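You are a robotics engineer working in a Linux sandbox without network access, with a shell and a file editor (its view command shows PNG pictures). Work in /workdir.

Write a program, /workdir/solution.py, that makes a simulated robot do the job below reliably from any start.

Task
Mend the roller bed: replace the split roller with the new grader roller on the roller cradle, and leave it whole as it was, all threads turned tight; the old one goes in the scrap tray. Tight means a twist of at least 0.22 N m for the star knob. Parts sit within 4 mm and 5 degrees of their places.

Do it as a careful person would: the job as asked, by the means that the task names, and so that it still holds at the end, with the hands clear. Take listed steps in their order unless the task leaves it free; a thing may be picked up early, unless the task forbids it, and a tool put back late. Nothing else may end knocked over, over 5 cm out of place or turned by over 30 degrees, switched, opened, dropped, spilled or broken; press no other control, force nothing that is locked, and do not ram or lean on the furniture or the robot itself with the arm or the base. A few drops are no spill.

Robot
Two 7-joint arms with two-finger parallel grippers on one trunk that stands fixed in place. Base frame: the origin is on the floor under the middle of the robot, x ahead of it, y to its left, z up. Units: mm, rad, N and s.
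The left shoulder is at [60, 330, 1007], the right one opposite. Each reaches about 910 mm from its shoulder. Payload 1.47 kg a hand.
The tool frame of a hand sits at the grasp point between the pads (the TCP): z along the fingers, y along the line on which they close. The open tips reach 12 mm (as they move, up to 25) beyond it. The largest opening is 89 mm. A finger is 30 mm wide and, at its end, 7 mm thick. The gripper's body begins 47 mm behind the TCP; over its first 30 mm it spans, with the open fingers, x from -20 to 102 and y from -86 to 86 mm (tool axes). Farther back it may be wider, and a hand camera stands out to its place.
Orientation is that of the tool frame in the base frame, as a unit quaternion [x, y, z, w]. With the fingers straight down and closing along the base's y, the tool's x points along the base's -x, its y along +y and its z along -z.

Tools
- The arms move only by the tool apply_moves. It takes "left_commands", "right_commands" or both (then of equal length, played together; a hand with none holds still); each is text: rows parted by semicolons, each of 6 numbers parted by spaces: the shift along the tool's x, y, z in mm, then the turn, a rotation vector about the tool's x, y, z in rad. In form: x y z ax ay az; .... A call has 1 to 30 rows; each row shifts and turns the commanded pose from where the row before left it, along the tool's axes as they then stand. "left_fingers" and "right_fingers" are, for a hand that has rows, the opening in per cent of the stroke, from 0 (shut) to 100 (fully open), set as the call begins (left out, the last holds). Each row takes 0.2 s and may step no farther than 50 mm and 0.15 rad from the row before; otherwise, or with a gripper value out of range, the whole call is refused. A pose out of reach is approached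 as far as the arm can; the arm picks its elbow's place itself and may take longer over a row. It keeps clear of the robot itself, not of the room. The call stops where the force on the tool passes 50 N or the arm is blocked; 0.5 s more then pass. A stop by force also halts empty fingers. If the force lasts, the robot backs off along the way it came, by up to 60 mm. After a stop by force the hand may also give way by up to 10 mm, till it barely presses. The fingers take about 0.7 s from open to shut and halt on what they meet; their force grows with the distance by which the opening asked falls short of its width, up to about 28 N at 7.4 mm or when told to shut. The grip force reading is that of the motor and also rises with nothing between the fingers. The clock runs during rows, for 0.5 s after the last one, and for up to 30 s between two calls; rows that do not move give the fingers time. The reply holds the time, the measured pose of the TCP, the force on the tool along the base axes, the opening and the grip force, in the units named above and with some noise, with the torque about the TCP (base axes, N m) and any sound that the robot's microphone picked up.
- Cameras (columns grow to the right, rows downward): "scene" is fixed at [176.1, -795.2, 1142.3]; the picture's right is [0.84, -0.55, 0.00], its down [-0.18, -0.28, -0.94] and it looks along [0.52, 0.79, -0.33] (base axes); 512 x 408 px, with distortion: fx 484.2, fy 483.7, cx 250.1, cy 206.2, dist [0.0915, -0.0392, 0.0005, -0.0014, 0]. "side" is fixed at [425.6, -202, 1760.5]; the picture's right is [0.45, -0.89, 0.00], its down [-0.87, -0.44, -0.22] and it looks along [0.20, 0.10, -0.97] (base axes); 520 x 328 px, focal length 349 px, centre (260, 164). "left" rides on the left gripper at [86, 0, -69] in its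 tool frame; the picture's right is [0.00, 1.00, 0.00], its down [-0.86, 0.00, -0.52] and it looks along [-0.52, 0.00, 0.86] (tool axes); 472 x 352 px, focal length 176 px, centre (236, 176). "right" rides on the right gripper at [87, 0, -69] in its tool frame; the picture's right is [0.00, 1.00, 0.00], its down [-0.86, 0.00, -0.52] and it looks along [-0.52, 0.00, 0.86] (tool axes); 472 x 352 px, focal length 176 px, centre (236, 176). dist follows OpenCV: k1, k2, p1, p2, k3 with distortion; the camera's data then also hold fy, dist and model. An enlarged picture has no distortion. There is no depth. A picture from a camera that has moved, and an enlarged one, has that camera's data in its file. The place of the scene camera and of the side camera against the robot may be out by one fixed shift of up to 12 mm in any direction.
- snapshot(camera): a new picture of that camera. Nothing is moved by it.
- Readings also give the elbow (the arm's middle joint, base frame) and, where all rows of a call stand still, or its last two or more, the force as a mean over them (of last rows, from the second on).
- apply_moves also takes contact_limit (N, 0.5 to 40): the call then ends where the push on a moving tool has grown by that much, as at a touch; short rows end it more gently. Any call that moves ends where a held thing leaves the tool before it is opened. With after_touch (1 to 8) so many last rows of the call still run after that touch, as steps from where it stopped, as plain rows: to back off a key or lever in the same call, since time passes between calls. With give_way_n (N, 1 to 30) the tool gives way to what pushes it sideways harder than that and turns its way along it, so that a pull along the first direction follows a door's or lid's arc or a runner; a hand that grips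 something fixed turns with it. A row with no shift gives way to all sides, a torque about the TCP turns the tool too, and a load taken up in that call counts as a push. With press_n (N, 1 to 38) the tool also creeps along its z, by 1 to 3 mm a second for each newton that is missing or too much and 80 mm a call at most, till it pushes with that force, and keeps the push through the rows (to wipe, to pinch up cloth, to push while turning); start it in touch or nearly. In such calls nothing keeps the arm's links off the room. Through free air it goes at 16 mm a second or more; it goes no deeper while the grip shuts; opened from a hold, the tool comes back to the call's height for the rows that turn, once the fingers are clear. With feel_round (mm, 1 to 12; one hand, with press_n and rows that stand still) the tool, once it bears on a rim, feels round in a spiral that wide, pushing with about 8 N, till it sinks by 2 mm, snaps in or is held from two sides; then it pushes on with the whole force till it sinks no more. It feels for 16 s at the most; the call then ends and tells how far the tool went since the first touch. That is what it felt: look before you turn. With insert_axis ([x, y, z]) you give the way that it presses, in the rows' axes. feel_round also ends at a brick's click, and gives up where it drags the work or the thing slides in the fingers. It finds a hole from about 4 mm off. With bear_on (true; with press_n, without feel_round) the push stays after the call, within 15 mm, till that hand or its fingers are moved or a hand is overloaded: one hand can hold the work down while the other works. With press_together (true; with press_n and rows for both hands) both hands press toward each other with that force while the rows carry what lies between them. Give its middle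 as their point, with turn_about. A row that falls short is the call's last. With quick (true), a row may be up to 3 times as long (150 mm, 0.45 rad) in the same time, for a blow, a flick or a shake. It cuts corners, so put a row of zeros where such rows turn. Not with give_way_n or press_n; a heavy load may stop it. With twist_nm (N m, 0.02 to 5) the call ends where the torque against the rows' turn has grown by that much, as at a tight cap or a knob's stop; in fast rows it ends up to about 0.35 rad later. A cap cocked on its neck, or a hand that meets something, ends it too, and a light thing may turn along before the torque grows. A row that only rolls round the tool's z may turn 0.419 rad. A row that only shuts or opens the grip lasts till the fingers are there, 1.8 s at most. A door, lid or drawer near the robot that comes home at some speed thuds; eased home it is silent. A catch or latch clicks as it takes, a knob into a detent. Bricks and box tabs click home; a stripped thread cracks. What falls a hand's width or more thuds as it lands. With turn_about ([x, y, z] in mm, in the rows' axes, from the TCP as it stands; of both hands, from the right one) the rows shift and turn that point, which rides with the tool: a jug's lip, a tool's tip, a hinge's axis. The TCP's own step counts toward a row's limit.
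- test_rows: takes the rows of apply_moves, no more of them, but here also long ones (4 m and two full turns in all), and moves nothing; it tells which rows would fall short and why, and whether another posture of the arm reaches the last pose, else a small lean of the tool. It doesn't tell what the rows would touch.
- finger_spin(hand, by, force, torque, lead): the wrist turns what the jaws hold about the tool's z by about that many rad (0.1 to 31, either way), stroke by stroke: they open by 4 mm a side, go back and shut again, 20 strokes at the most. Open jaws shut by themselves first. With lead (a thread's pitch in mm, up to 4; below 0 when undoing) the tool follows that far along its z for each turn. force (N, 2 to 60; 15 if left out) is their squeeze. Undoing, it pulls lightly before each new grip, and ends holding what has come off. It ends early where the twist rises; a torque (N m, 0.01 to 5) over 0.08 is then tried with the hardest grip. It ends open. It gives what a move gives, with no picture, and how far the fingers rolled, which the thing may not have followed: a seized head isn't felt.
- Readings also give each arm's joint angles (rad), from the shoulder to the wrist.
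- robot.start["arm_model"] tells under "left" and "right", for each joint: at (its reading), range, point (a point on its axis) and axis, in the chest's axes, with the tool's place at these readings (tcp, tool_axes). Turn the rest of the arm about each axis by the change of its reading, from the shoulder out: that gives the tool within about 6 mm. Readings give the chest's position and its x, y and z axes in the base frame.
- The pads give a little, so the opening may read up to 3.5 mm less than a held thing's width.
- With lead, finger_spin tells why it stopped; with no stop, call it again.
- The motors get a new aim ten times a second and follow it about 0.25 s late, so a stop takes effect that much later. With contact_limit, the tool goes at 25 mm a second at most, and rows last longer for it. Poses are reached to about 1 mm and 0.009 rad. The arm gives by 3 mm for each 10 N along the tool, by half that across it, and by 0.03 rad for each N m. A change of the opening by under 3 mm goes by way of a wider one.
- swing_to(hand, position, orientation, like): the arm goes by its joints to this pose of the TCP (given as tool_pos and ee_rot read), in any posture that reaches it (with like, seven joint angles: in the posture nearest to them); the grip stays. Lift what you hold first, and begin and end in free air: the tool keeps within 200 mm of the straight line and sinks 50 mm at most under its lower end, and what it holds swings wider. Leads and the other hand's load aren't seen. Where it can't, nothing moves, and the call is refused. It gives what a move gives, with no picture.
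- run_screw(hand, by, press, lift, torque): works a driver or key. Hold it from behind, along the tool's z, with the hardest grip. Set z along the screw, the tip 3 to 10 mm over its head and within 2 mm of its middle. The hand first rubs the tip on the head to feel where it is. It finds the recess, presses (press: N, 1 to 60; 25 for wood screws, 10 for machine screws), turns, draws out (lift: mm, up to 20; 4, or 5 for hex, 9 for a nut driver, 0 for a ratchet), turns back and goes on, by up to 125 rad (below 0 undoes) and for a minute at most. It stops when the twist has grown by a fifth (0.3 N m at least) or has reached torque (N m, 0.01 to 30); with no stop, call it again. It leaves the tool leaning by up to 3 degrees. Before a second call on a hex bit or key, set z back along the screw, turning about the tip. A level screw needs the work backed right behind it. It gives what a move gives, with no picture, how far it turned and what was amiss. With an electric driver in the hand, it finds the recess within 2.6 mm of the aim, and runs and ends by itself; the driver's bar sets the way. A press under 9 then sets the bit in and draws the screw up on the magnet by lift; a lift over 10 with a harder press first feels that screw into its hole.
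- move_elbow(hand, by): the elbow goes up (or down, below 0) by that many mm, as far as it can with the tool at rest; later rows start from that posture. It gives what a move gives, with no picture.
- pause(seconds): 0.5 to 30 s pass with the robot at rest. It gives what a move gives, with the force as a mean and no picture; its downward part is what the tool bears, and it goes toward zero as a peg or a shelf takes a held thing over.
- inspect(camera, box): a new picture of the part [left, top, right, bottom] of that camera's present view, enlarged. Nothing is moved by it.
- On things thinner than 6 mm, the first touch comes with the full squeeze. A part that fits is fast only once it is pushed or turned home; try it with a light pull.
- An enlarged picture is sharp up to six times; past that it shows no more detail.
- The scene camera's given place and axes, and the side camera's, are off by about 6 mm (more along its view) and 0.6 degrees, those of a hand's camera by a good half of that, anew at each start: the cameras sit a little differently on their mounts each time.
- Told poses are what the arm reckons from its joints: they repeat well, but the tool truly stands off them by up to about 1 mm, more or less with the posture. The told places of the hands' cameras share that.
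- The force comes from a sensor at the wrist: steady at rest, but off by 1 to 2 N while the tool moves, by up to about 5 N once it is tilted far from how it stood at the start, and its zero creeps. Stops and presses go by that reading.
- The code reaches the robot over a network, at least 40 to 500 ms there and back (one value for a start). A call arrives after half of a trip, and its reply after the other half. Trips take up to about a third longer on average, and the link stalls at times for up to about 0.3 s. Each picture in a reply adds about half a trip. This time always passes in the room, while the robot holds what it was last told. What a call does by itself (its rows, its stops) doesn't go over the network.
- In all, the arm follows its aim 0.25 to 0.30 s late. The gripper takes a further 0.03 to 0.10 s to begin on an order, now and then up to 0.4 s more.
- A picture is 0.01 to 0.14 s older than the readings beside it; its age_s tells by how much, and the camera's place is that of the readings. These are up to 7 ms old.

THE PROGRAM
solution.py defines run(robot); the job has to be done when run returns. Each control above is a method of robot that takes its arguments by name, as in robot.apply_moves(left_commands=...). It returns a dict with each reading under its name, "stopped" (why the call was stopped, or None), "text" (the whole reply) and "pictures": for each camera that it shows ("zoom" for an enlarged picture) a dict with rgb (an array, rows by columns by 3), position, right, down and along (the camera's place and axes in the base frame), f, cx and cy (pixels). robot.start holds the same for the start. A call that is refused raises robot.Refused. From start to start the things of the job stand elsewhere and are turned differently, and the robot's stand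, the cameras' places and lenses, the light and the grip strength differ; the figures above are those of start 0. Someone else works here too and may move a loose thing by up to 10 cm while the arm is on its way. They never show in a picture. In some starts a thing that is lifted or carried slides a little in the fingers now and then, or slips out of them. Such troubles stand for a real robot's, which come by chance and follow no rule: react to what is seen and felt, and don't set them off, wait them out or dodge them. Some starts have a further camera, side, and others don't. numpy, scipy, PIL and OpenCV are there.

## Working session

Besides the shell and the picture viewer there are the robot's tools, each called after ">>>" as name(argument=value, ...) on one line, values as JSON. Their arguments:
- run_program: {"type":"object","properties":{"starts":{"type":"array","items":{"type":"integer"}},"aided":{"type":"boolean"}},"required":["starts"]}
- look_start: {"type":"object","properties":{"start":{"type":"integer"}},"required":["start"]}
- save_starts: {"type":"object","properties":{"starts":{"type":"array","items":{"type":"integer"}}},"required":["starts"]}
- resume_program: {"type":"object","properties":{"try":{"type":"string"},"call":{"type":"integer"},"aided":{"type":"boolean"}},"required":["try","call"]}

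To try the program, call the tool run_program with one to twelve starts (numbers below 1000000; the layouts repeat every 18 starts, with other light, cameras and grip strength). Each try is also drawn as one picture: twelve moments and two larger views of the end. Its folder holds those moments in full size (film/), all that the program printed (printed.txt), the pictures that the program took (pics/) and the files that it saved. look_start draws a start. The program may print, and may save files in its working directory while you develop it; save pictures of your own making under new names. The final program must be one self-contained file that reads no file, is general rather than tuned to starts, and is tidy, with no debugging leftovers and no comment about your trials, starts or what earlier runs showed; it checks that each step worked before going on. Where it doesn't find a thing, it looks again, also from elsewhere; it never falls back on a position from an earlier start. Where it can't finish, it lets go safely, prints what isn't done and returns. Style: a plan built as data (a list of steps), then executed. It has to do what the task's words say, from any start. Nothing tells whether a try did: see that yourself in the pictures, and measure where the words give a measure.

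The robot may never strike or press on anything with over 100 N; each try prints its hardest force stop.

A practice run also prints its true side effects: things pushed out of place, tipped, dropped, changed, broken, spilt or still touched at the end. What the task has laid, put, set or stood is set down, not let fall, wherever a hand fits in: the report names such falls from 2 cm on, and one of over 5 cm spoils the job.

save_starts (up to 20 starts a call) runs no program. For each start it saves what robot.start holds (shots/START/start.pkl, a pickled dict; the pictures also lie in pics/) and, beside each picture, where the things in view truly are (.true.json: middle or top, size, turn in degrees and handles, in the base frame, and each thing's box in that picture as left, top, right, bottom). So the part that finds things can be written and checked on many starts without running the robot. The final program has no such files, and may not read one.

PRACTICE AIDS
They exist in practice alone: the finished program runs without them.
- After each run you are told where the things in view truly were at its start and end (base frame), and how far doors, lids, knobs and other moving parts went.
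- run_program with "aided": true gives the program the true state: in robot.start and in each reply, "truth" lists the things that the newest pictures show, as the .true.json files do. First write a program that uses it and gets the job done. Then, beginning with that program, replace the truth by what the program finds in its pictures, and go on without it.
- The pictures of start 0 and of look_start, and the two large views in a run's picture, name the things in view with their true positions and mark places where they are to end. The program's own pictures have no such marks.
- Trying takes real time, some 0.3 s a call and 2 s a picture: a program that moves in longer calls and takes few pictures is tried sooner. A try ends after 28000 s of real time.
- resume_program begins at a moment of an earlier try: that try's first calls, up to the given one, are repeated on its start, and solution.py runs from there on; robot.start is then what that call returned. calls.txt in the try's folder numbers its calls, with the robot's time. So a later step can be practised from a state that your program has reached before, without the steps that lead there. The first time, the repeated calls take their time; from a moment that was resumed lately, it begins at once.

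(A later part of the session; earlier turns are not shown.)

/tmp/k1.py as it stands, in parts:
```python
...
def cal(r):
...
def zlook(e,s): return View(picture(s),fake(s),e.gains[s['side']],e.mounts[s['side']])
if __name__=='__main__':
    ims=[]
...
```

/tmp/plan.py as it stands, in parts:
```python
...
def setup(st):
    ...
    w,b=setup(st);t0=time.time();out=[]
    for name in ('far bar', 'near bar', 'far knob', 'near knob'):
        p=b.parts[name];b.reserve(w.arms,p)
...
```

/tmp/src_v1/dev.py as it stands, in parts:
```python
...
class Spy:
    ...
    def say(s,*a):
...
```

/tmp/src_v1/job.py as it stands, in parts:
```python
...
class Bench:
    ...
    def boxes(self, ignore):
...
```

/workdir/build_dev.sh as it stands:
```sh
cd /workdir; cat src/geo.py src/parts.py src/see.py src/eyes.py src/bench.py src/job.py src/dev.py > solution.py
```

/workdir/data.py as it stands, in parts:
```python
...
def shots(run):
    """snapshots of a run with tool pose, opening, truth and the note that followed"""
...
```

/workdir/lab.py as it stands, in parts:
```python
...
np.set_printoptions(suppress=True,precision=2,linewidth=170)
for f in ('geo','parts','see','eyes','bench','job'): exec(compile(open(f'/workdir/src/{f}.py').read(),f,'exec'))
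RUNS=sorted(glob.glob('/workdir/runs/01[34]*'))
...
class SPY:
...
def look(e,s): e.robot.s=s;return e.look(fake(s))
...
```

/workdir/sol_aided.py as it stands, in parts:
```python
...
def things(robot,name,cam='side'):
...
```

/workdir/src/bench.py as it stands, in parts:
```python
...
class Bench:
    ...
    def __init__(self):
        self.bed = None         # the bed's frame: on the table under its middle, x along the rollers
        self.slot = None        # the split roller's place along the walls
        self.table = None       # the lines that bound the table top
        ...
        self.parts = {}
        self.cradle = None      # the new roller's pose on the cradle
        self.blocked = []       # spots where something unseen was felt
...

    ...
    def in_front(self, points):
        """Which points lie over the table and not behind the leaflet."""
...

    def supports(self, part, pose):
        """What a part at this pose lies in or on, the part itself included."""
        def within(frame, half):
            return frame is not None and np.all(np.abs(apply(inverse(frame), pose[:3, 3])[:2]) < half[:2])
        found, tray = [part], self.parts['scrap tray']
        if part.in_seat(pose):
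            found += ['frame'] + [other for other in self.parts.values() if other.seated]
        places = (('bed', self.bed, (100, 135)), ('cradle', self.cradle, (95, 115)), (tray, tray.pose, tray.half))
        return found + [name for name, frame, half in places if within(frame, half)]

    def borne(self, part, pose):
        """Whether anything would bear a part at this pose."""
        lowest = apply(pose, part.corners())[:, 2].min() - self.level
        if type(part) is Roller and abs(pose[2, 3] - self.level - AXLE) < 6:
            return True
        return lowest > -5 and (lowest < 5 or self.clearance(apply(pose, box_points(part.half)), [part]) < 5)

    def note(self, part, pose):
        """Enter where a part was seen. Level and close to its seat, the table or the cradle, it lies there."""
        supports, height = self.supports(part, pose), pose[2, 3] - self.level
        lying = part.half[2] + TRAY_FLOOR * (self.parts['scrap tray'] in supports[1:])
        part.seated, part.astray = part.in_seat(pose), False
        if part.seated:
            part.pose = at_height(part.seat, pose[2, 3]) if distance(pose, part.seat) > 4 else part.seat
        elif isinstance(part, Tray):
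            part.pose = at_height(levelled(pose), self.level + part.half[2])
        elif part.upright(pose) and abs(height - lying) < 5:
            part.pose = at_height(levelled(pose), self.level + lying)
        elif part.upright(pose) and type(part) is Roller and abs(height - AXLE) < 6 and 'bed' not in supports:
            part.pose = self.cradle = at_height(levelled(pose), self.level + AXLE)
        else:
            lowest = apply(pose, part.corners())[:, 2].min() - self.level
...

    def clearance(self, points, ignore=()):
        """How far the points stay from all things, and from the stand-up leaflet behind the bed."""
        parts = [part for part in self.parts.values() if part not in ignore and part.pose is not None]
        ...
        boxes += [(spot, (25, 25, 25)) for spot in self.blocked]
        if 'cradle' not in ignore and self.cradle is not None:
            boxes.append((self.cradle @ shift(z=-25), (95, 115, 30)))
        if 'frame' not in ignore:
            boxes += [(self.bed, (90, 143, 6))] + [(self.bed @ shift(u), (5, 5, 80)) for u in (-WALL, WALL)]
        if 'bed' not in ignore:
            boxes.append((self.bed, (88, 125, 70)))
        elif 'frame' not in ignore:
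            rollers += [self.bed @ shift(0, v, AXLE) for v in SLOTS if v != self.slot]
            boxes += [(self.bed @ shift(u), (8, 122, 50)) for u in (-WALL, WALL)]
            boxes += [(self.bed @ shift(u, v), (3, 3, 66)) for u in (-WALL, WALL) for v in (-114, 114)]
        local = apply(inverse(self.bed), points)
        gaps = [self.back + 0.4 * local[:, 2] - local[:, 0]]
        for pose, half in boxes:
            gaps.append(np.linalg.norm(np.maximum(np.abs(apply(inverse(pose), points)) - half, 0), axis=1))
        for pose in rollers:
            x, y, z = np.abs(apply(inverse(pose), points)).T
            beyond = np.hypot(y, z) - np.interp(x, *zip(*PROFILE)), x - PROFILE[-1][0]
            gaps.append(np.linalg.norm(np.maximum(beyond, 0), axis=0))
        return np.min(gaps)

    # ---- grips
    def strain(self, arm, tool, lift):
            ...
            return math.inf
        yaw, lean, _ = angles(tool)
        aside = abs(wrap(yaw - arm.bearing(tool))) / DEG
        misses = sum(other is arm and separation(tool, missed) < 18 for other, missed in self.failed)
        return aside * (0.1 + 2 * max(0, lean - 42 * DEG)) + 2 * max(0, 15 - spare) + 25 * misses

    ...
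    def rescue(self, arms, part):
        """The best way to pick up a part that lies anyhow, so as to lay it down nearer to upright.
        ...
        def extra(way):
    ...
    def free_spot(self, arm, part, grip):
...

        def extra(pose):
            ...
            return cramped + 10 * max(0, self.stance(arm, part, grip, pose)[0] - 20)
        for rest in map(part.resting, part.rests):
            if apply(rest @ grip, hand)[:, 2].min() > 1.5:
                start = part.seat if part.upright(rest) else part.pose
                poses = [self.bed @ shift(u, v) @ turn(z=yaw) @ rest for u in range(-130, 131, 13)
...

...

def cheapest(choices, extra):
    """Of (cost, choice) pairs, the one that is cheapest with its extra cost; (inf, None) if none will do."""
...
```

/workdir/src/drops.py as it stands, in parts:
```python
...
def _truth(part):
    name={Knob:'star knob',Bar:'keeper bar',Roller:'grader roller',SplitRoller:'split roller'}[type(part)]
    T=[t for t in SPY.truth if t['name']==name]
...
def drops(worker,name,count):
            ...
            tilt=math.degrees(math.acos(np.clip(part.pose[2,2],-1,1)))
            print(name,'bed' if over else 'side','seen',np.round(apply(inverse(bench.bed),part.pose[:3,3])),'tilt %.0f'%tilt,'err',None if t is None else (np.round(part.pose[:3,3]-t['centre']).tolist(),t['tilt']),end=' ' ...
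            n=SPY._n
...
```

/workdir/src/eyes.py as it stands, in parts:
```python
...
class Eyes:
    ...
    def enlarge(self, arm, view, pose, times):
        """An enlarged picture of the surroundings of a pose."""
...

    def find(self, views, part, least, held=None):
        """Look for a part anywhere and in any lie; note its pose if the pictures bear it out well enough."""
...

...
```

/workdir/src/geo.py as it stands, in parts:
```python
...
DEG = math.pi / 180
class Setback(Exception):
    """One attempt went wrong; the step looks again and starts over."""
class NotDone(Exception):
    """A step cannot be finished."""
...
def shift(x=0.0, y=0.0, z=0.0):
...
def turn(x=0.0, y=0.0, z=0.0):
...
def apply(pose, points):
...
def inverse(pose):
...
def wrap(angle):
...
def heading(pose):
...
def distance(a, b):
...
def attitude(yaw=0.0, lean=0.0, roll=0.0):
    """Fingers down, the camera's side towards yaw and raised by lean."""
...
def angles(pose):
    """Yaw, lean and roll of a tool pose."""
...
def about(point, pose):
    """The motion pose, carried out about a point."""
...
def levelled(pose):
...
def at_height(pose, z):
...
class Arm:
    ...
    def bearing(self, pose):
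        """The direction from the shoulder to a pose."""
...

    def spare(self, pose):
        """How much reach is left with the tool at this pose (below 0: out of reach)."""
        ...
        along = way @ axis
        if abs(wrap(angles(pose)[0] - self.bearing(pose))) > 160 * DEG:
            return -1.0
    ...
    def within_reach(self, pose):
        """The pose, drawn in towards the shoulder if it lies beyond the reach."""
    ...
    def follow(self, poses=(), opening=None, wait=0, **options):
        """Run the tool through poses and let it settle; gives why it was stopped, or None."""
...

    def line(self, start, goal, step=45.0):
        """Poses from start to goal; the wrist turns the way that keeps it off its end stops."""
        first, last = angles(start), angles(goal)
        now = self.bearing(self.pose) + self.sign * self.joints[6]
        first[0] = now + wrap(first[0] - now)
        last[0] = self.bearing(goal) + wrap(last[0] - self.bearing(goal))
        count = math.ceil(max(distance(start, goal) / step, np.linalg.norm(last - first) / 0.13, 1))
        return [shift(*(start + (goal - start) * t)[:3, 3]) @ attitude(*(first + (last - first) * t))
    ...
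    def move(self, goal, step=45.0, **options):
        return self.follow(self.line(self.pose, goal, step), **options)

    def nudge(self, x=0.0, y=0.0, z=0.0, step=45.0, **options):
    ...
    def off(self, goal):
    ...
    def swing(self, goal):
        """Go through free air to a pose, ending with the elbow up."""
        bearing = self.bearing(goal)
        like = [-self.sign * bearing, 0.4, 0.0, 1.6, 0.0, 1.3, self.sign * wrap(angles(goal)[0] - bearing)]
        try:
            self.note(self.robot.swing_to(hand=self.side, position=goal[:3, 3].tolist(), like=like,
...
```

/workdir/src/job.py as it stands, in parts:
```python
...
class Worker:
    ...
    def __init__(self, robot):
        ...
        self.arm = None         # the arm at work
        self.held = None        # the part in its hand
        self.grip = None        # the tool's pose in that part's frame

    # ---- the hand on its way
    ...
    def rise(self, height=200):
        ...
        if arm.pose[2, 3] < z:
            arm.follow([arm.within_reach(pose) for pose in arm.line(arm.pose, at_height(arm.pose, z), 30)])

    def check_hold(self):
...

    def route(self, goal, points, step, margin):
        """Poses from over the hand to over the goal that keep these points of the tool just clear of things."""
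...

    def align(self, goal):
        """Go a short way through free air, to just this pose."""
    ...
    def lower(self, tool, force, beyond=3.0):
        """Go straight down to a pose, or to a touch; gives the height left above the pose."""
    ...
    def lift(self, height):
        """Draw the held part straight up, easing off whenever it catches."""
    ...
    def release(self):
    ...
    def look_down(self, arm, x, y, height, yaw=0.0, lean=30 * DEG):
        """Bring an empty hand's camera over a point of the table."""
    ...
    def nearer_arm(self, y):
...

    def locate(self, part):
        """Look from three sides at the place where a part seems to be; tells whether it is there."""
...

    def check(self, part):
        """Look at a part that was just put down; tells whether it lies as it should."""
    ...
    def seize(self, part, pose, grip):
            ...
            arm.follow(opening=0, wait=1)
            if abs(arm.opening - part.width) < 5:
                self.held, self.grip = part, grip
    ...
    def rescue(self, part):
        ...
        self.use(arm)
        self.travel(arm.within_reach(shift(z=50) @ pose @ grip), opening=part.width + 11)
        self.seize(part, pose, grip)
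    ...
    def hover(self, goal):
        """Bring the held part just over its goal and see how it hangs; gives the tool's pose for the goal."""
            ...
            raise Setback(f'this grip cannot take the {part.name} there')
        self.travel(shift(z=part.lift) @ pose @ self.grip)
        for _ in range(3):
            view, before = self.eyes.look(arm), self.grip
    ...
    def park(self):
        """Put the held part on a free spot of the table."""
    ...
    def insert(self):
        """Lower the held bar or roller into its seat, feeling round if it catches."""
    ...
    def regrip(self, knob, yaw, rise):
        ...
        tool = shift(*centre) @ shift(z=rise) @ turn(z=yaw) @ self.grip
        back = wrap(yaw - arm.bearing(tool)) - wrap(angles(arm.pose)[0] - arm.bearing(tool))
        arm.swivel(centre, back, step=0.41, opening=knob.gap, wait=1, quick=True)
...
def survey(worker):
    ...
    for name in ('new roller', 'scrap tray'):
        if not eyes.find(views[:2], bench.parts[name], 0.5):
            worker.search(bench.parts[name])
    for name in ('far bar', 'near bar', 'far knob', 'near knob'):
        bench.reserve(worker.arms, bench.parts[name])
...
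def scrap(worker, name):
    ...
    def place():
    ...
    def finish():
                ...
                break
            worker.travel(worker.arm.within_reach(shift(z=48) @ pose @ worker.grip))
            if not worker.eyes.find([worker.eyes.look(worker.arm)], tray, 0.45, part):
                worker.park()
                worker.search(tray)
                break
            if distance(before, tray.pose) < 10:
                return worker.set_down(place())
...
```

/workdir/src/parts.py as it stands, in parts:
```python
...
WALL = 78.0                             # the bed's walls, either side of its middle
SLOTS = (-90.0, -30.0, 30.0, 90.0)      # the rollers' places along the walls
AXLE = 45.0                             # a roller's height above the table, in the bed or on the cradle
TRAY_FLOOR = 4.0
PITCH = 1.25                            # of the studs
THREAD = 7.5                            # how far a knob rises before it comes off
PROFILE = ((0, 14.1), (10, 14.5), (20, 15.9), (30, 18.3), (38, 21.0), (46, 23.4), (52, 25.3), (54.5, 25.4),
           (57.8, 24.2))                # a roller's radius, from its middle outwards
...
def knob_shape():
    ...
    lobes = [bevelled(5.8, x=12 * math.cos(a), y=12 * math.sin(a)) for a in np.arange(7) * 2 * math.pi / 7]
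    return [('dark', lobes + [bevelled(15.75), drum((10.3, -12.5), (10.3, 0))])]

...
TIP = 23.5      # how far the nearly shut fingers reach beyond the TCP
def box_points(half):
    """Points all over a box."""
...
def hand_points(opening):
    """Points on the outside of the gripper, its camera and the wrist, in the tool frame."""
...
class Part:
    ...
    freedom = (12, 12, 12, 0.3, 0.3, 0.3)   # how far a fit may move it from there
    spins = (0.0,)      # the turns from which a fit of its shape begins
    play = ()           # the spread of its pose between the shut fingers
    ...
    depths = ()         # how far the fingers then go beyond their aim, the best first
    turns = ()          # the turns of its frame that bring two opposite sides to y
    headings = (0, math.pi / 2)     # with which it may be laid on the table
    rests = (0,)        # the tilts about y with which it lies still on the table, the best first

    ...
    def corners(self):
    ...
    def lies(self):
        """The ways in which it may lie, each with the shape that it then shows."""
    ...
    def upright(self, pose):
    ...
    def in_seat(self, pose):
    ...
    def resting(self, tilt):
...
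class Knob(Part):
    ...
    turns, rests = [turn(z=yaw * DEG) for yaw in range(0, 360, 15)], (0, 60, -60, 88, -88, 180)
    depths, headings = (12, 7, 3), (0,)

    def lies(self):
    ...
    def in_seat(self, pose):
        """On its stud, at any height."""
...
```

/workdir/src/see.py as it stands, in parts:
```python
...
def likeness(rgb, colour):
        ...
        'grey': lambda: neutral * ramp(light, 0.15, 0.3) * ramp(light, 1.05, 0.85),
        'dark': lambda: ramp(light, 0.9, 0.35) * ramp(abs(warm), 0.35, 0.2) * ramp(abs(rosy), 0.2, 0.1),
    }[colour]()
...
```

```bash
cd /workdir && python - <<'E'
import re
def sub(f,a,b,n=1):
    s=open(f'src/{f}.py').read();assert s.count(a)>=1,(f,a);assert n==0 or s.count(a)==n,(f,a,s.count(a));open(f'src/{f}.py','w').write(s.replace(a,b))
# geo
sub('geo','''    def line(self, start, goal, step=45.0):
        """Poses from start to goal; the wrist turns the way that keeps it off its end stops."""
        first, last = angles(start), angles(goal)
        now = self.bearing(self.pose) + self.sign * self.joints[6]
        first[0] = now + wrap(first[0] - now)
        last[0] = self.bearing(goal) + wrap(last[0] - self.bearing(goal))
''','''    def aside(self, pose):
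        """How far the hand points away from the arm's bearing."""
        return wrap(angles(pose)[0] - self.bearing(pose))

    def line(self, goal, step=45.0):
        """Poses from here to a goal; the wrist turns the way that keeps it off its end stops."""
        start = self.pose
        first, last = (np.r_[self.bearing(pose) + self.aside(pose), angles(pose)[1:]] for pose in (start, goal))
''')
sub('geo','self.follow(self.line(self.pose, goal, step), **options)','self.follow(self.line(goal, step), **options)')
sub('geo','if abs(wrap(angles(pose)[0] - self.bearing(pose))) > 160 * DEG:','if abs(self.aside(pose)) > 155 * DEG:')
sub('geo','''        bearing = self.bearing(goal)
        like = [-self.sign * bearing, 0.4, 0.0, 1.6, 0.0, 1.3, self.sign * wrap(angles(goal)[0] - bearing)]
''','''        like = [-self.sign * self.bearing(goal), 0.4, 0.0, 1.6, 0.0, 1.3, self.sign * self.aside(goal)]
''')
s=open('src/geo.py').read()
a=s.index('    def aside(');b=s.index('    def line(');blk=s[a:b];s=s[:a]+s[b:];s=s.replace('    def spare(',blk+'    def spare(');open('src/geo.py','w').write(s)
# parts
sub('parts',"return [('dark', lobes +","return [('black', lobes +")
sub('parts',"    turns = ()          # the turns of its frame that bring two opposite sides to y\n",
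"    turns = ()          # the turns of its frame that bring two opposite sides to y\n    slack = (0,)        # how far the fingers may close askew to them, leaving it to the part to give way\n")
sub('parts',"    depths, headings = (12, 7, 3), (0,)\n","    depths, headings, slack = (12, 7, 3), (0,), (0, 12, 24)\n")
# see
sub('see',"        'dark': lambda:","        'black': lambda: ramp(light + 2 * abs(warm), 0.87, 0.6) * ramp(abs(rosy), 0.16, 0.08),\n        'dark': lambda:")
# eyes
s=open('src/eyes.py').read();a=s.index('    def find(self')
s=s[:a]+'''    def find(self, views, part, held=None):
        """Look for a part anywhere and in any lie: (how well the pictures bear it out, its pose)."""
        bench, sights = self.bench, self.sights(views, part, held)
        region = bench.in_front(ground(2.5))
        spots = [spot for level in part.levels
                 for spot in candidates(sights, part.shape[:1], bench.level + level, part.yaws, region=region)]
        starts = []
        for score, spot in sorted(spots, key=lambda spot: -spot[0]):
            if score > 0.15 and len(starts) < 3 and all(distance(spot, start) > 22 for start in starts):
                starts.append(spot)
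        if part.pose is not None:
            starts.append(levelled(part.pose))
        spread = np.multiply(part.freedom, 1 if len(views) > 1 else (1, 1, 0.3, 0.1, 0.1, 1))

        def fit(shape, pose, *reaches):
            share, pose = refine(sights, shape, pose, spread, *reaches)
            return share * bench.credit(part, pose), pose, shape
        fits = [fit(shape, start @ lie, (14, 8, 5, 2.5)) for start in starts for lie, shape in part.lies()]
        share, pose = best(fit(shape, pose @ turn(z=spin))[:2] for spin in part.spins
                           for _, pose, shape in sorted(fits, key=lambda entry: -entry[0])[:6])
        SPY.say('find', part.name, len(views), share, *(() if pose is None else (pose[:3, 3], pose[:3, 2], heading(pose) / DEG)))
        return share, pose

    def grip_on(self, arm, view, part, grip):
        """How the fingers now hold a part that they took with this grip, as far as can be seen."""
        expected, times = view.tool @ inverse(grip), 3 if isinstance(part, Knob) else 1
        if times > 1:
            view = self.enlarge(arm, view, expected, times)
        sights, reaches, fits = [(view, view.clear())], (8 * times, 5 * times, 2.5 * times, 2.5), []
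        for drop, pitch, spin in product((0, 5, 11, 17), (0, -8, 8), part.spins):
            guess = shift(z=-drop) @ expected @ turn(y=pitch * DEG) @ turn(z=spin)
            share, pose = refine(sights, part.shape, guess, part.play, reaches)
            slide = inverse(expected) @ pose
            pitch, rise = math.atan2(slide[0, 2], slide[2, 2]), pose[2, 3] - expected[2, 3]
            doubt = abs(pitch) * part.half[0] / 120 + 0.03 * max(0, rise - 1)
            fits.append((share - doubt, shift(slide[0, 3], 0, slide[2, 3]) @ turn(y=pitch)))
        share, slide = best(fits)
        SPY.say('in hand', part.name, share, slide[:3, 3], math.atan2(slide[0, 2], slide[2, 2]) / DEG)
        return inverse(slide) @ grip if share > 0.38 else grip
'''
open('src/eyes.py','w').write(s)
# bench
s=open('src/bench.py').read()
a=s.index('    def supports(');b=s.index('    def note(')
s=s[:a]+'''    def supports(self, part, pose):
        """What a part at this pose lies in or on, the part itself included."""
        def within(frame, half):
            return frame is not None and np.all(np.abs(apply(inverse(frame), pose[:3, 3])[:2]) < half[:2])
        found, tray = [part], self.parts['scrap tray']
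        if part.in_seat(pose):
            found += ['frame'] + [other for other in self.parts.values() if other.seated]
        if within(self.cradle, BOARD) and self.height(part, pose) < BOARD[2] / 2:
            found.append('board')
        if within(tray.pose, tray.half):
            found.append(tray)
        return found + ['bed'] * bool(within(self.bed, (140, 175)))

    def height(self, part, pose):
        """How far above the table a part at this pose is."""
        return apply(pose, part.corners())[:, 2].min() - self.level

    def credit(self, part, pose):
        """How believable a pose is: something must bear the part, and it cannot be inside anything."""
        on_posts = type(part) is Roller and part.upright(pose) and abs(pose[2, 3] - self.level - AXLE) < 6
        if part.in_seat(pose) or isinstance(part, Tray):
            return 1.0
        height, room = self.height(part, pose), self.clearance(apply(pose, part.corners()), self.supports(part, pose))
        if min(height, room) < -5:
            return 0.4
        return 1.0 if height < 5 or on_posts else 0.9 if room < 4 else 0.6

'''+s[b:]
s=s.replace('''            lowest = apply(pose, part.corners())[:, 2].min() - self.level
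            part.pose, part.astray''','''            lowest = self.height(part, pose)
            part.pose, part.astray''')
s=s.replace('''        elif part.upright(pose) and type(part) is Roller and abs(height - AXLE) < 6 and 'bed' not in supports:
            part.pose = self.cradle = at_height(levelled(pose), self.level + AXLE)
''','''        elif self.on_posts(part, pose):
            part.pose = at_height(levelled(pose), self.level + AXLE)
            self.cradle = at_height(part.pose, self.level)
''')
s=s.replace('''        on_posts = type(part) is Roller and part.upright(pose) and abs(pose[2, 3] - self.level - AXLE) < 6
''','').replace('height < 5 or on_posts else','height < 5 or self.on_posts(part, pose) else')
s=s.replace('''    def credit(''','''    def on_posts(self, part, pose):
        """Whether this is the new roller as it lies on its cradle."""
        return (type(part) is Roller and part.upright(pose) and abs(pose[2, 3] - self.level - AXLE) < 6
                and 'bed' not in self.supports(part, pose))

    def credit(''')
s=s.replace('''        if 'cradle' not in ignore and self.cradle is not None:
            boxes.append((self.cradle @ shift(z=-25), (95, 115, 30)))
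''','''        if self.cradle is not None:
            boxes += [(self.cradle @ shift(x, y), (7, 18, 50)) for x in (-WALL, WALL) for y in (-82, 0, 82)]
            boxes += [(self.cradle, BOARD)] * ('board' not in ignore)
''')
s=s.replace('''        for pose, half in boxes:
            gaps.append(np.linalg.norm(np.maximum(np.abs(apply(inverse(pose), points)) - half, 0), axis=1))
        for pose in rollers:
            x, y, z = np.abs(apply(inverse(pose), points)).T
            beyond = np.hypot(y, z) - np.interp(x, *zip(*PROFILE)), x - PROFILE[-1][0]
            gaps.append(np.linalg.norm(np.maximum(beyond, 0), axis=0))
        return np.min(gaps)
''','''        beyond = [np.abs(apply(inverse(pose), points)) - half for pose, half in boxes]
        for x, y, z in (np.abs(apply(inverse(pose), points)).T for pose in rollers):
            beyond.append(np.c_[np.hypot(y, z) - np.interp(x, *zip(*PROFILE)), x - PROFILE[-1][0]])
        gaps = [np.linalg.norm(np.maximum(way, 0), axis=1) + np.minimum(way.max(axis=1), 0) for way in beyond]
        return np.min(gaps + [self.back + 0.4 * local[:, 2] - local[:, 0]])
''').replace('''        gaps = [self.back + 0.4 * local[:, 2] - local[:, 0]]
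''','')
s=s.replace('"""How far the points stay from all things, and from the stand-up leaflet behind the bed."""','"""How far the points stay from all things, the leaflet behind the bed included (below 0: inside)."""')
s=s.replace("self.cradle = None      # the new roller's pose on the cradle","self.cradle = None      # the cradle's frame: on the table under the new roller")
s=s.replace('''        yaw, lean, _ = angles(tool)
        aside = abs(wrap(yaw - arm.bearing(tool))) / DEG
''','''        lean, aside = angles(tool)[1], abs(arm.aside(tool)) / DEG
''')
open('src/bench.py','w').write(s)
sub('parts',"TRAY_FLOOR = 4.0\n","TRAY_FLOOR = 4.0\nBOARD = 90.0, 111.0, 10.0               # how far the cradle's board may reach from under the new roller\n")
E
grep -n "def rescue" -A 26 src/bench.py; python /tmp/mont.py view/m1.png 2 2 $(python - <<'E'
from data import *
S=shots('runs/017_start13');print(*[s['file'] for s in S if s['n'] in (31,41,291,34)])
E
)
```

```text
167:    def rescue(self, arms, part):
168-        """The best way to pick up a part that lies anyhow, so as to lay it down nearer to upright.
169-
170-        Gives (arm, the part's pose, grip), or None."""
171-        hand, ignore = hand_points(part.width + 11), self.supports(part, part.pose)
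172-        rests, choices = [(abs(tilt), part.resting(tilt)) for tilt in part.rests], []
173-        for pose in (part.pose @ frame for frame in part.turns):
174-            yaw, roll = math.atan2(-pose[0, 1], pose[1, 1]), math.asin(np.clip(pose[2, 1], -1, 1))
175-            for lean in (0, -15, 15, -25, 30, 45, 60, 67) if abs(roll) < 47 * DEG else ():
176-                pointing = attitude(yaw, lean * DEG, roll)
177-                for offset, side, (rank, depth) in product(part.offsets, (0, -11, 11), enumerate(part.depths)):
178-                    tool = shift(*apply(pose, (offset, 0, part.aim))) @ pointing @ shift(side, 0, depth - TIP)
179-                    grip = inverse(pose) @ tool
180-                    tilts = [tilt for tilt, rest in rests if apply(rest @ grip, hand)[:, 2].min() > 1.7]
181-                    if tilts:
182-                        cost = 3 * tilts[0] + 0.3 * abs(lean) + abs(roll) / DEG + 0.5 * (abs(offset) + abs(side))
183-                        choices += [(cost + 8 * rank, (arm, pose, grip)) for arm in arms]
184-
185-        def extra(way):
186-            arm, tool = way[0], way[1] @ way[2]
187-            return self.strain(arm, tool, part.lift) + self.crowding(apply(tool, hand), ignore)
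188-        return cheapest(choices, extra)[1]
189-
190-    # ---- places on the table
191-
192-    def detour(self, start, spot):
193-        """The way to a spot, counted longer the nearer the spot is to the table's edge."""
```

```bash
cd /workdir && cat > /tmp/ed.py <<'E'
def sub(f,a,b,n=1):
    s=open(f'/workdir/src/{f}.py').read();assert s.count(a)>=1,(f,a);assert n==0 or s.count(a)==n,(f,a,s.count(a));open(f'/workdir/src/{f}.py','w').write(s.replace(a,b))
def between(f,a,b,new):
    s=open(f'/workdir/src/{f}.py').read();i=s.index(a);j=s.index(b,i) if b else len(s);open(f'/workdir/src/{f}.py','w').write(s[:i]+new+s[j:])
E
python - <<'E'
exec(open('/tmp/ed.py').read())
between('bench','    def supports(','    def height(','''    def supports(self, part, pose):
        """What a part at this pose lies in, the part itself included."""
        found, tray = [part], self.parts['scrap tray']
        if part.in_seat(pose):
            found += ['bed'] + [other for other in self.parts.values() if other.seated]
        if over(pose, self.cradle, BOARD) and self.height(part, pose) < BOARD[2] / 2:
            found.append('board')
        if over(pose, tray.pose, tray.half):
            found.append(tray)
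        return found

''')
sub('bench',"and 'bed' not in self.supports(part, pose))","and not over(pose, self.bed, PLATE))")
between('bench',"        if 'frame' not in ignore:\n            boxes += [(self.bed, (90","        local = apply(inverse(self.bed), points)\n",'''        if 'bed' not in ignore:
            rollers += [self.bed @ shift(0, v, AXLE) for v in SLOTS if v != self.slot]
            boxes += [(self.bed, PLATE)] + [(self.bed @ shift(u, v), half) for u in (-WALL, WALL) for v, half in (
                (0, (8, 122, 50)), (0, (4, 4, 80)), (-114, (3, 3, 66)), (114, (3, 3, 66)))]
''')
sub('bench','def cheapest(','''def over(pose, frame, half):
    """Whether a pose lies over a rectangle round a frame."""
    return frame is not None and bool(np.all(np.abs(apply(inverse(frame), pose[:3, 3])[:2]) < half[:2]))


def cheapest(''')
sub('parts',"SLOTS = (","PLATE = 90.0, 144.0, 6.0                # the extent of its base plate\nSLOTS = (")
between('bench',"        hand, ignore = hand_points(part.width + 11)","        def extra(way):",'''        hand, ignore = hand_points(part.width + 9), self.supports(part, part.pose)
        rests, choices = [(abs(tilt), part.resting(tilt)) for tilt in part.rests], []
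        for frame, slack in product(part.turns, part.slack):
            pose = part.pose @ frame
            yaw, slant = math.atan2(-pose[0, 1], pose[1, 1]), math.asin(np.clip(pose[2, 1], -1, 1))
            roll = slant - math.copysign(slack * DEG, slant)
            if abs(roll) > 47 * DEG or abs(slant) < (slack - 6) * DEG:
                continue
            pose = about(apply(pose, (0, 0, part.aim)), turn(z=yaw) @ turn(x=roll - slant) @ turn(z=-yaw)) @ pose
            for lean, offset, side, (rank, depth) in product(
                    (0, -15, 15, -25, 30, 45, 60, 67), part.offsets, (0, -11, 11), enumerate(part.depths)):
                tool = shift(*apply(pose, (offset, 0, part.aim))) @ attitude(yaw, lean * DEG, roll)
                grip = inverse(pose) @ tool @ shift(side, 0, depth - TIP)
                tilts = [tilt for tilt, rest in rests if apply(rest @ grip, hand)[:, 2].min() > 1.7]
                if tilts:
                    cost = 3 * (tilts[0] + slack) + 0.3 * abs(lean) + abs(roll) / DEG + 0.5 * (abs(offset) + abs(side))
                    choices += [(cost + 8 * rank, (arm, pose, grip)) for arm in arms]

''')
sub('bench',"""        for rest in map(part.resting, part.rests):
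            if apply(rest @ grip, hand)[:, 2].min() > 1.5:
""","""        for least, rest in product((1.5, -5), map(part.resting, part.rests)):
            if apply(rest @ grip, hand)[:, 2].min() > least:
""")
# job
sub('job','arm.line(arm.pose, at_height(arm.pose, z), 30)','arm.line(at_height(arm.pose, z), 30)')
sub('job',"""                self.held = None
                raise Setback(f'the {part.name} slipped""","""                self.held = None
                self.arm.follow(opening=part.width, wait=2)
                raise Setback(f'the {part.name} slipped""")
between('job','    def route(','    def align(','''    def route(self, goal, points, step):
        """Poses from over the hand to over the goal that keep these points of the tool clear of things.

        The margin is wide enough for a part that slides down to the fingertips."""
        arm, bench = self.arm, self.bench
        path, heights = [arm.pose] + arm.line(goal, step), []
        for pose in path:
            for z in min(arm.pose[2, 3], goal[2, 3]) + np.arange(0, 200, 4):
                swept = apply(arm.within_reach(at_height(pose, z)), points)
                if min(swept[:, 2].min() - bench.level, bench.clearance(swept, [self.held])) > 25:
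                    break
            heights.append(z)
        heights[0], heights[-1] = max(heights[0], arm.pose[2, 3]), max(heights[-1], goal[2, 3])
        apart = np.abs(np.subtract.outer(range(len(path)), range(len(path))))
        heights = np.max(heights - step * np.maximum(apart - 1, 0), axis=1)
        return [arm.within_reach(at_height(pose, z)) for pose, z in zip(path, heights)]

    def travel(self, goal, opening=None):
        """Go up, across and down to a pose, as low as the things on the way allow."""
        arm, part = self.arm, self.held
        points = hand_points(max(arm.opening, opening or 0))
        if part is not None:
            points = np.vstack([points, apply(inverse(self.grip), box_points(part.half))])
        elif abs(arm.joints[2]) > 0.7 or abs(arm.joints[4]) > 2:
            self.rise()
            arm.swing(arm.within_reach(at_height(goal, max(arm.pose[2, 3], goal[2, 3]))))
        way = self.route(goal, points, 30 if part is None else 15)
        for leg, fingers in (way[:1], None), (way[1:], opening), ([goal], None):
            if arm.off(leg[-1]) > 2:
                stopped = arm.follow(arm.line(leg[0], 20) + leg[1:], fingers)
                self.check_hold()
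                if stopped:
                    arm.nudge(z=20, contact_limit=15)
                    raise Setback(f'the {arm.side} hand met something on its way')
        if opening is not None and abs(arm.opening - opening) > 2:
            arm.follow(opening=opening)

''')
between('job','    def locate(','    def check(','''    def locate(self, part, pose):
        """Look from three sides at a place where a part seems to be: (how well it shows, its pose)."""
        (x, y), views = pose[:2, 3], []
        arm = self.nearer_arm(y)
        for ahead, aside in ((-50, -150), (-170, 0), (-50, 150)):
            views.append(self.look_down(arm, x + ahead, y + arm.sign * aside, 160))
            if isinstance(part, Knob):
                views[-1] = self.eyes.enlarge(arm, views[-1], pose, 2)
        return self.eyes.find(views, part)

    def search(self, part):
        """Look for a part where it was last, then over the whole table, until it is plainly seen."""
        places = [(self.bench.bed @ shift(0, v))[:2, 3] for v in (0, -330, 330, -160, 160, -500, 500)]
        if part.pose is not None:
            places = [part.pose[:2, 3]] + sorted(places, key=lambda place: abs(place[1] - part.pose[1, 3]))
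        fits = []
        for x, y in places:
            share, pose = self.eyes.find([self.look_down(self.nearer_arm(y), x - 80, y, 210)], part)
            if share > 0.15 and all(distance(pose, seen) > 15 for _, seen in fits):
                fits.append(self.locate(part, pose))
                if fits[-1][0] > 0.52:
                    break
        share, pose = best(fits)
        if share < part.faintest:
            raise NotDone(f'the {part.name} is nowhere to be seen')
        self.bench.note(part, pose)

''')
sub('parts',"    spins = (0.0,) ","    faintest = 0.35     # the least share of its outline that must show for it to be believed\n    spins = (0.0,) ")
sub('parts',"depths, headings, slack = (12, 7, 3), (0,), (0, 12, 24)","depths, headings, slack, faintest = (12, 7, 3), (0,), (0, 12, 24), 0.22")
sub('job',"if abs(arm.opening - part.width) < 5:","if -5 < arm.opening - part.width < 5 + 4 * part.astray:")
sub('job',"opening=part.width + 11)","opening=part.width + 9)")
sub('job',"""        self.travel(shift(z=part.lift) @ pose @ self.grip)
        for _ in range(3):""","""        self.travel(arm.within_reach(shift(z=part.lift + 15) @ pose @ self.grip))
        for _ in range(3):""")
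sub('job',"back = wrap(yaw - arm.bearing(tool)) - wrap(angles(arm.pose)[0] - arm.bearing(tool))","back = wrap(yaw - arm.bearing(tool)) - wrap(angles(arm.pose)[0] - arm.bearing(tool))")
sub('job',"""        if not eyes.find(views[:2], bench.parts[name], 0.5):
            worker.search(bench.parts[name])
""","""        part = bench.parts[name]
        part.pose = eyes.find(views[:2], part)[1]
        worker.search(part)
""")
sub('job',"""            worker.travel(worker.arm.within_reach(shift(z=48) @ pose @ worker.grip))
            if not worker.eyes.find([worker.eyes.look(worker.arm)], tray, 0.45, part):
                worker.park()
                worker.search(tray)
                break
""","""            worker.travel(worker.arm.within_reach(shift(z=62) @ pose @ worker.grip))
            share, seen = worker.eyes.find([worker.eyes.look(worker.arm)], tray, part)
            worker.check_hold()
            if share < 0.45:
                worker.park()
                worker.search(tray)
                break
            bench.note(tray, seen)
""")
E
cat > /tmp/t5.py <<'E'
exec(open('/tmp/k1.py').read().split("if __name__")[0])
SPY.quiet=False
for r in ('runs/017_start4','runs/017_start8','runs/017_start13','runs/017_start3'):
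    S,e=cal(r);b=e.bench;tray=b.parts['scrap tray'];p=b.parts['split roller']
    for s in [s for s in S if s['says'] and s['says'][0].startswith('find scrap tray 1') and s['opening']<35][:1]:
        v=zlook(e,s);tray.pose=b.bed@shift(3,-343,20);p.pose=v.tool@inverse(p.grip(round(angles(v.tool)[1]/DEG/5)*5*DEG));e.find([v],tray,p)
E
python /tmp/t5.py
cat > /tmp/t6.py <<'E'
exec(open('/tmp/k1.py').read().split("if __name__")[0])
TN={'knob':'star knob','bar':'keeper bar','new roller':'grader roller','split roller':'split roller'}
for r in sorted(glob.glob('runs/01[57]*')):
    S,e=cal(r);b=e.bench;out=[];cnt=0
    for i,s in enumerate(S):
        if not(s['says'] and s['says'][0].startswith('in hand')): continue
        name=' '.join(s['says'][0].split()[2:4]);p=b.parts[name]
        if name=='split roller':
            cnt+=1
            if cnt>3 and s['n'] not in (434,934,627): continue
        v=zlook(e,s);l=angles(v.tool)[1]
        if not -.03<l<.75: continue
        T=[t for t in s['truth'] if t['name']==TN.get(name,TN.get(name.split()[1])) and np.linalg.norm(t['centre']-v.tool[:3,3])<50]
        if not T: continue
        grip=p.grip(min(p.leans,key=lambda x:abs(x*DEG-l))*DEG)
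        e.enlarge=lambda *a:v
        g=e.grip_on(None,v,p,grip);est=v.tool@inverse(g)
        out.append('%s %.2f e%s t%.0f/%s'%(name[-4:],SPY.last[2],np.round(est[:3,3]-T[0]['centre']).astype(int).tolist(),math.asin(est[2,0])/DEG,T[0]['tilt']))
    print(r[5:],' | '.join(out).replace(', ',','))
E
python /tmp/t6.py
```

```text
find scrap tray 1 0.6974872051206228 [ 668.94 -288.97  759.03] [0. 0. 1.] 0.32722695760420323
find scrap tray 1 0.7555306872902511 [ 668.31 -240.28  759.23] [0. 0. 1.] 0.3554125812245733
find scrap tray 1 0.860600243548724 [ 670.   -240.66  759.96] [0. 0. 1.] 0.1798556317156295
find scrap tray 1 0.7447344989218766 [ 669.2  -290.3   760.62] [0. 0. 1.] 0.2710392054575711
015_start0 knob 0.78 e[0,0,-1] t0/1 | knob 0.66 e[1,0,-1] t0/1 | knob 0.77 e[0,0,-2] t-1/1 | knob 0.67 e[0,0,-1] t-1/1 | knob 0.78 e[1,0,-1] t0/2 | knob 0.67 e[1,0,-1] t1/2
015_start19 knob 0.71 e[-1,0,-2] t-4/5 | knob 0.62 e[0,-1,-1] t-4/5 | knob 0.71 e[-1,0,-3] t1/4 | knob 0.59 e[0,-1,-1] t0/4 | knob 0.74 e[0,-1,-2] t-1/1 | knob 0.51 e[1,-1,1] t-1/1 | knob 0.75 e[1,0,-2] t1/1 | knob 0.56 e[1,0,0] t0/1 |  bar 0.70 e[-1,-2,-1] t0/1 |  bar 0.73 e[-1,0,-2] t0/0 |  bar 0.73 e[0,-1,-2] t-0/0 | ller 0.54 e[0,-1,0] t-0/12 | ller 0.67 e[-2,-1,0] t-0/11 |  bar 0.69 e[0,0,2] t-0/1 |  bar 0.74 e[-1,-1,0] t-0/0 | knob 0.69 e[-1,-2,-4] t-1/1 | knob 0.58 e[0,-1,-2] t-0/1 | knob 0.66 e[-2,-1,-3] t-0/1 | knob 0.59 e[-1,-1,-2] t-1/1 | knob 0.36 e[-3,2,1] t0/179 | knob 0.26 e[-3,2,1] t0/179 | knob 0.34 e[-3,2,1] t0/179 | knob 0.25 e[-3,2,1] t0/179 | knob 0.32 e[-3,2,0] t0/179 | knob 0.26 e[-3,2,0] t0/179 | knob 0.36 e[-3,3,0] t0/179 | knob 0.26 e[-3,3,0] t0/179 | knob 0.44 e[0,-3,-4] t-14/179 | knob 0.31 e[1,-5,0] t0/179 | knob 0.47 e[1,-3,-4] t-13/179 | knob 0.30 e[2,-4,1] t0/179
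017_start13 knob 0.70 e[1,0,0] t-1/0 | knob 0.69 e[1,0,0] t-1/0 | knob 0.76 e[-1,0,-3] t-0/1 | knob 0.57 e[-1,0,-3] t4/1 |  bar 0.70 e[-1,-1,-1] t-0/0 | ller 0.58 e[0,0,-1] t0/1 | ller 0.54 e[1,0,1] t1/12 | ller 0.65 e[-1,0,-1] t0/11 |  bar 0.73 e[-1,0,2] t-1/0 |  bar 0.61 e[0,0,5] t3/7
017_start3 knob 0.75 e[0,-1,-2] t0/0 | knob 0.70 e[1,-1,-1] t-0/0 |  bar 0.82 e[0,-2,0] t0/0 |  bar 0.73 e[-1,-1,0] t0/1 | ller 0.56 e[-1,0,1] t-2/0 | ller 0.58 e[-1,0,-1] t2/2 | ller 0.61 e[0,0,0] t-1/11 | ller 0.66 e[-1,0,0] t-1/11
017_start4 knob 0.73 e[0,0,-1] t-0/0 | knob 0.67 e[0,0,-1] t-1/0 | knob 0.73 e[0,-1,-1] t0/0 | knob 0.64 e[1,0,0] t1/0 |  bar 0.84 e[0,0,0] t-0/1 |  bar 0.77 e[0,0,-1] t0/0 | ller 0.53 e[-1,0,-2] t-0/0 | ller 0.50 e[-1,0,-2] t-1/11 | ller 0.53 e[-1,1,-2] t-1/11 | ller 0.53 e[-2,0,-3] t0/11 | ller 0.54 e[-1,0,-2] t-0/11
017_start6 knob 0.64 e[0,-1,-2] t-1/0 | knob 0.56 e[0,-1,-1] t-1/0 | knob 0.72 e[-1,0,-2] t-4/0 | knob 0.65 e[0,0,-1] t-0/0 | knob 0.75 e[0,0,-2] t0/4 | knob 0.65 e[0,0,-1] t1/4 |  bar 0.81 e[0,-1,-1] t0/0 |  bar 0.78 e[0,1,1] t0/0 | ller 0.57 e[-1,0,1] t-1/0 | ller 0.58 e[0,-1,0] t-0/12 | ller 0.67 e[0,1,1] t-1/11 |  bar 0.68 e[0,0,-2] t0/0 |  bar 0.75 e[0,1,-1] t0/0 | knob 0.65 e[0,0,-2] t-0/0 | knob 0.59 e[0,1,-1] t0/0 | knob 0.69 e[-1,0,0] t-0/1 | knob 0.59 e[0,0,0] t-0/1
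017_start8 knob 0.73 e[0,0,-1] t-3/4 | knob 0.68 e[0,0,-1] t-3/4 | knob 0.70 e[0,-1,-1] t0/1 | knob 0.65 e[1,0,-1] t-1/1 | knob 0.75 e[0,1,-3] t1/0 | knob 0.60 e[0,0,-3] t5/0 |  bar 0.81 e[-1,-2,-2] t-0/0 |  bar 0.73 e[0,0,-1] t0/0 | ller 0.64 e[-2,0,-2] t0/1 | ller 0.60 e[-1,1,-1] t-0/11 | ller 0.56 e[-2,0,-2] t0/11
017_start9 knob 0.73 e[0,0,-2] t0/0 | knob 0.62 e[1,0,-1] t-0/0 | knob 0.61 e[-1,0,-2] t-2/0 | knob 0.70 e[0,0,-1] t-1/0 |  bar 0.78 e[0,0,-1] t0/0 |  bar 0.81 e[0,0,0] t4/4 |  bar 0.70 e[1,-1,-1] t-0/0 | ller 0.47 e[-1,0,0] t0/0 | ller 0.48 e[-1,0,-1] t0/11 | ller 0.47 e[-1,0,-1] t-0/12 | ller 0.65 e[0,-1,0] t-0/9
```

```bash
cd /workdir && python - <<'E'
exec(open('/tmp/ed.py').read())
between('job','    def insert(','    # ---- the knobs','''    def insert(self):
        """Lower the held bar or roller into its seat; if it catches, look again and try a little aside."""
        arm, part = self.arm, self.held
        for along, across in ((0, 0), (0, 0), (1.5, 0), (-1.5, 0), (0, 1.5), (0, -1.5)):
            tool = self.hover(part.seat @ shift(along, across))
            left = self.lower(tool, 6)
            if left > 1.5:
                arm.nudge(*(0.12 * arm.force[:2]))
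                left = self.lower(tool, 12)
            SPY.say('insert', part.name, along, across, 'left', left, arm.force)
            if left < 3.5:
                self.release()
                self.bench.note(part, part.seat)
                return
            self.lift(part.lift - left)
        raise Setback(f'the {part.name} does not go into its seat')

''')
E
cat > /tmp/t7.py <<'E'
exec(open('/tmp/k1.py').read().split("if __name__")[0])
exec(open('/tmp/plan.py').read().split("if __name__")[0].split('\n',2)[2])
D=pickle.load(open('/tmp/knobs.pkl','rb'))
for kind,r,ss,pose in D:
    if kind=='confirm' or 'start6' in r: continue
    S,e=cal(r);b=e.bench;st=int(r.split('start')[1])%18;w,b0=setup(st)
    b.note(b.parts['scrap tray'],b0.parts['scrap tray'].pose);b.note(b.parts['new roller'],b0.parts['new roller'].pose)
    k=b.parts['near knob'];k.seated=False;k.pose=b.bed@shift(-78,200,90)
    V=[zlook(e,s) for s in ss];t0=time.time()
    sh,p=e.find(V,k);T=[(t['centre'],t['tilt']) for t in ss[-1]['truth'] if t['name']=='star knob']
    print(r[5:],kind,'%.2f %.0fs'%(sh,time.time()-t0),np.round(p[:3,3]),'tilt %.0f'%(math.acos(p[2,2])/DEG),T)
    if kind=='find' and sh>.2:
        b.note(k,p);t0=time.time();way=b.rescue(w.arms,k)
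        print('    rescue %.0fs'%(time.time()-t0),way and (way[0].side,angles(way[1]@way[2])/DEG,angles(way[2])/DEG,way[2][:3,3],b.clearance(apply(way[1]@way[2],hand_points(44.6)),[k])))
E
python /tmp/t7.py
```

```text
016_start0 false 0.09 4s [746. -41. 784.] tilt 50 [([319.0, -71.0, 12.0], 180), ([748.0, -50.0, 822.0], 0)]
016_start1 find 0.68 4s [589. 236. 756.] tilt 60 [([588.0, 236.0, 756.0], 60), ([748.0, 50.0, 822.0], 0)]
    rescue 0s ('left', array([-24.91,  30.  ,  -3.14]), array([  0.  , -29.69,   0.  ]), array([ 8.17,  0.  , 20.33]), np.float64(16.879573580651876))
016_start1 find 0.29 4s [671. -13. 788.] tilt 141 [([671.0, -13.0, 788.0], 146), ([748.0, 50.0, 822.0], 0)]
    rescue 4s None
016_start1 find 0.26 3s [671. -13. 789.] tilt 141 [([671.0, -13.0, 788.0], 146), ([748.0, 50.0, 822.0], 0)]
    rescue 4s None
016_start1 false 0.36 3s [601.  86. 779.] tilt 88 [([671.0, -13.0, 788.0], 146), ([748.0, 50.0, 822.0], 0)]
016_start12 find 0.39 3s [669.  -7. 786.] tilt 25 [([670.0, -8.0, 788.0], 29), ([748.0, 50.0, 822.0], 0)]
    rescue 6s ('right', array([84.43, 45.  , -2.73]), array([ 0., 24., -0.]), array([ 1.71, -0.  , 29.2 ]), np.float64(1.0339738912538508))
017_start3 false 0.69 3s [ 599. -203.  752.] tilt 2 [([599.0, -203.0, 752.0], 0), ([748.0, 50.0, 822.0], 0)]
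017_start3 find 0.76 3s [ 615. -442.  759.] tilt 90 [([615.0, -442.0, 758.0], 90), ([748.0, 50.0, 822.0], 0)]
    rescue 0s ('right', array([-0.95, 67.  ,  4.39]), array([  0.  , -22.77,  -0.  ]), array([16.53,  0.  , 16.96]), np.float64(35.44969587178585))
```

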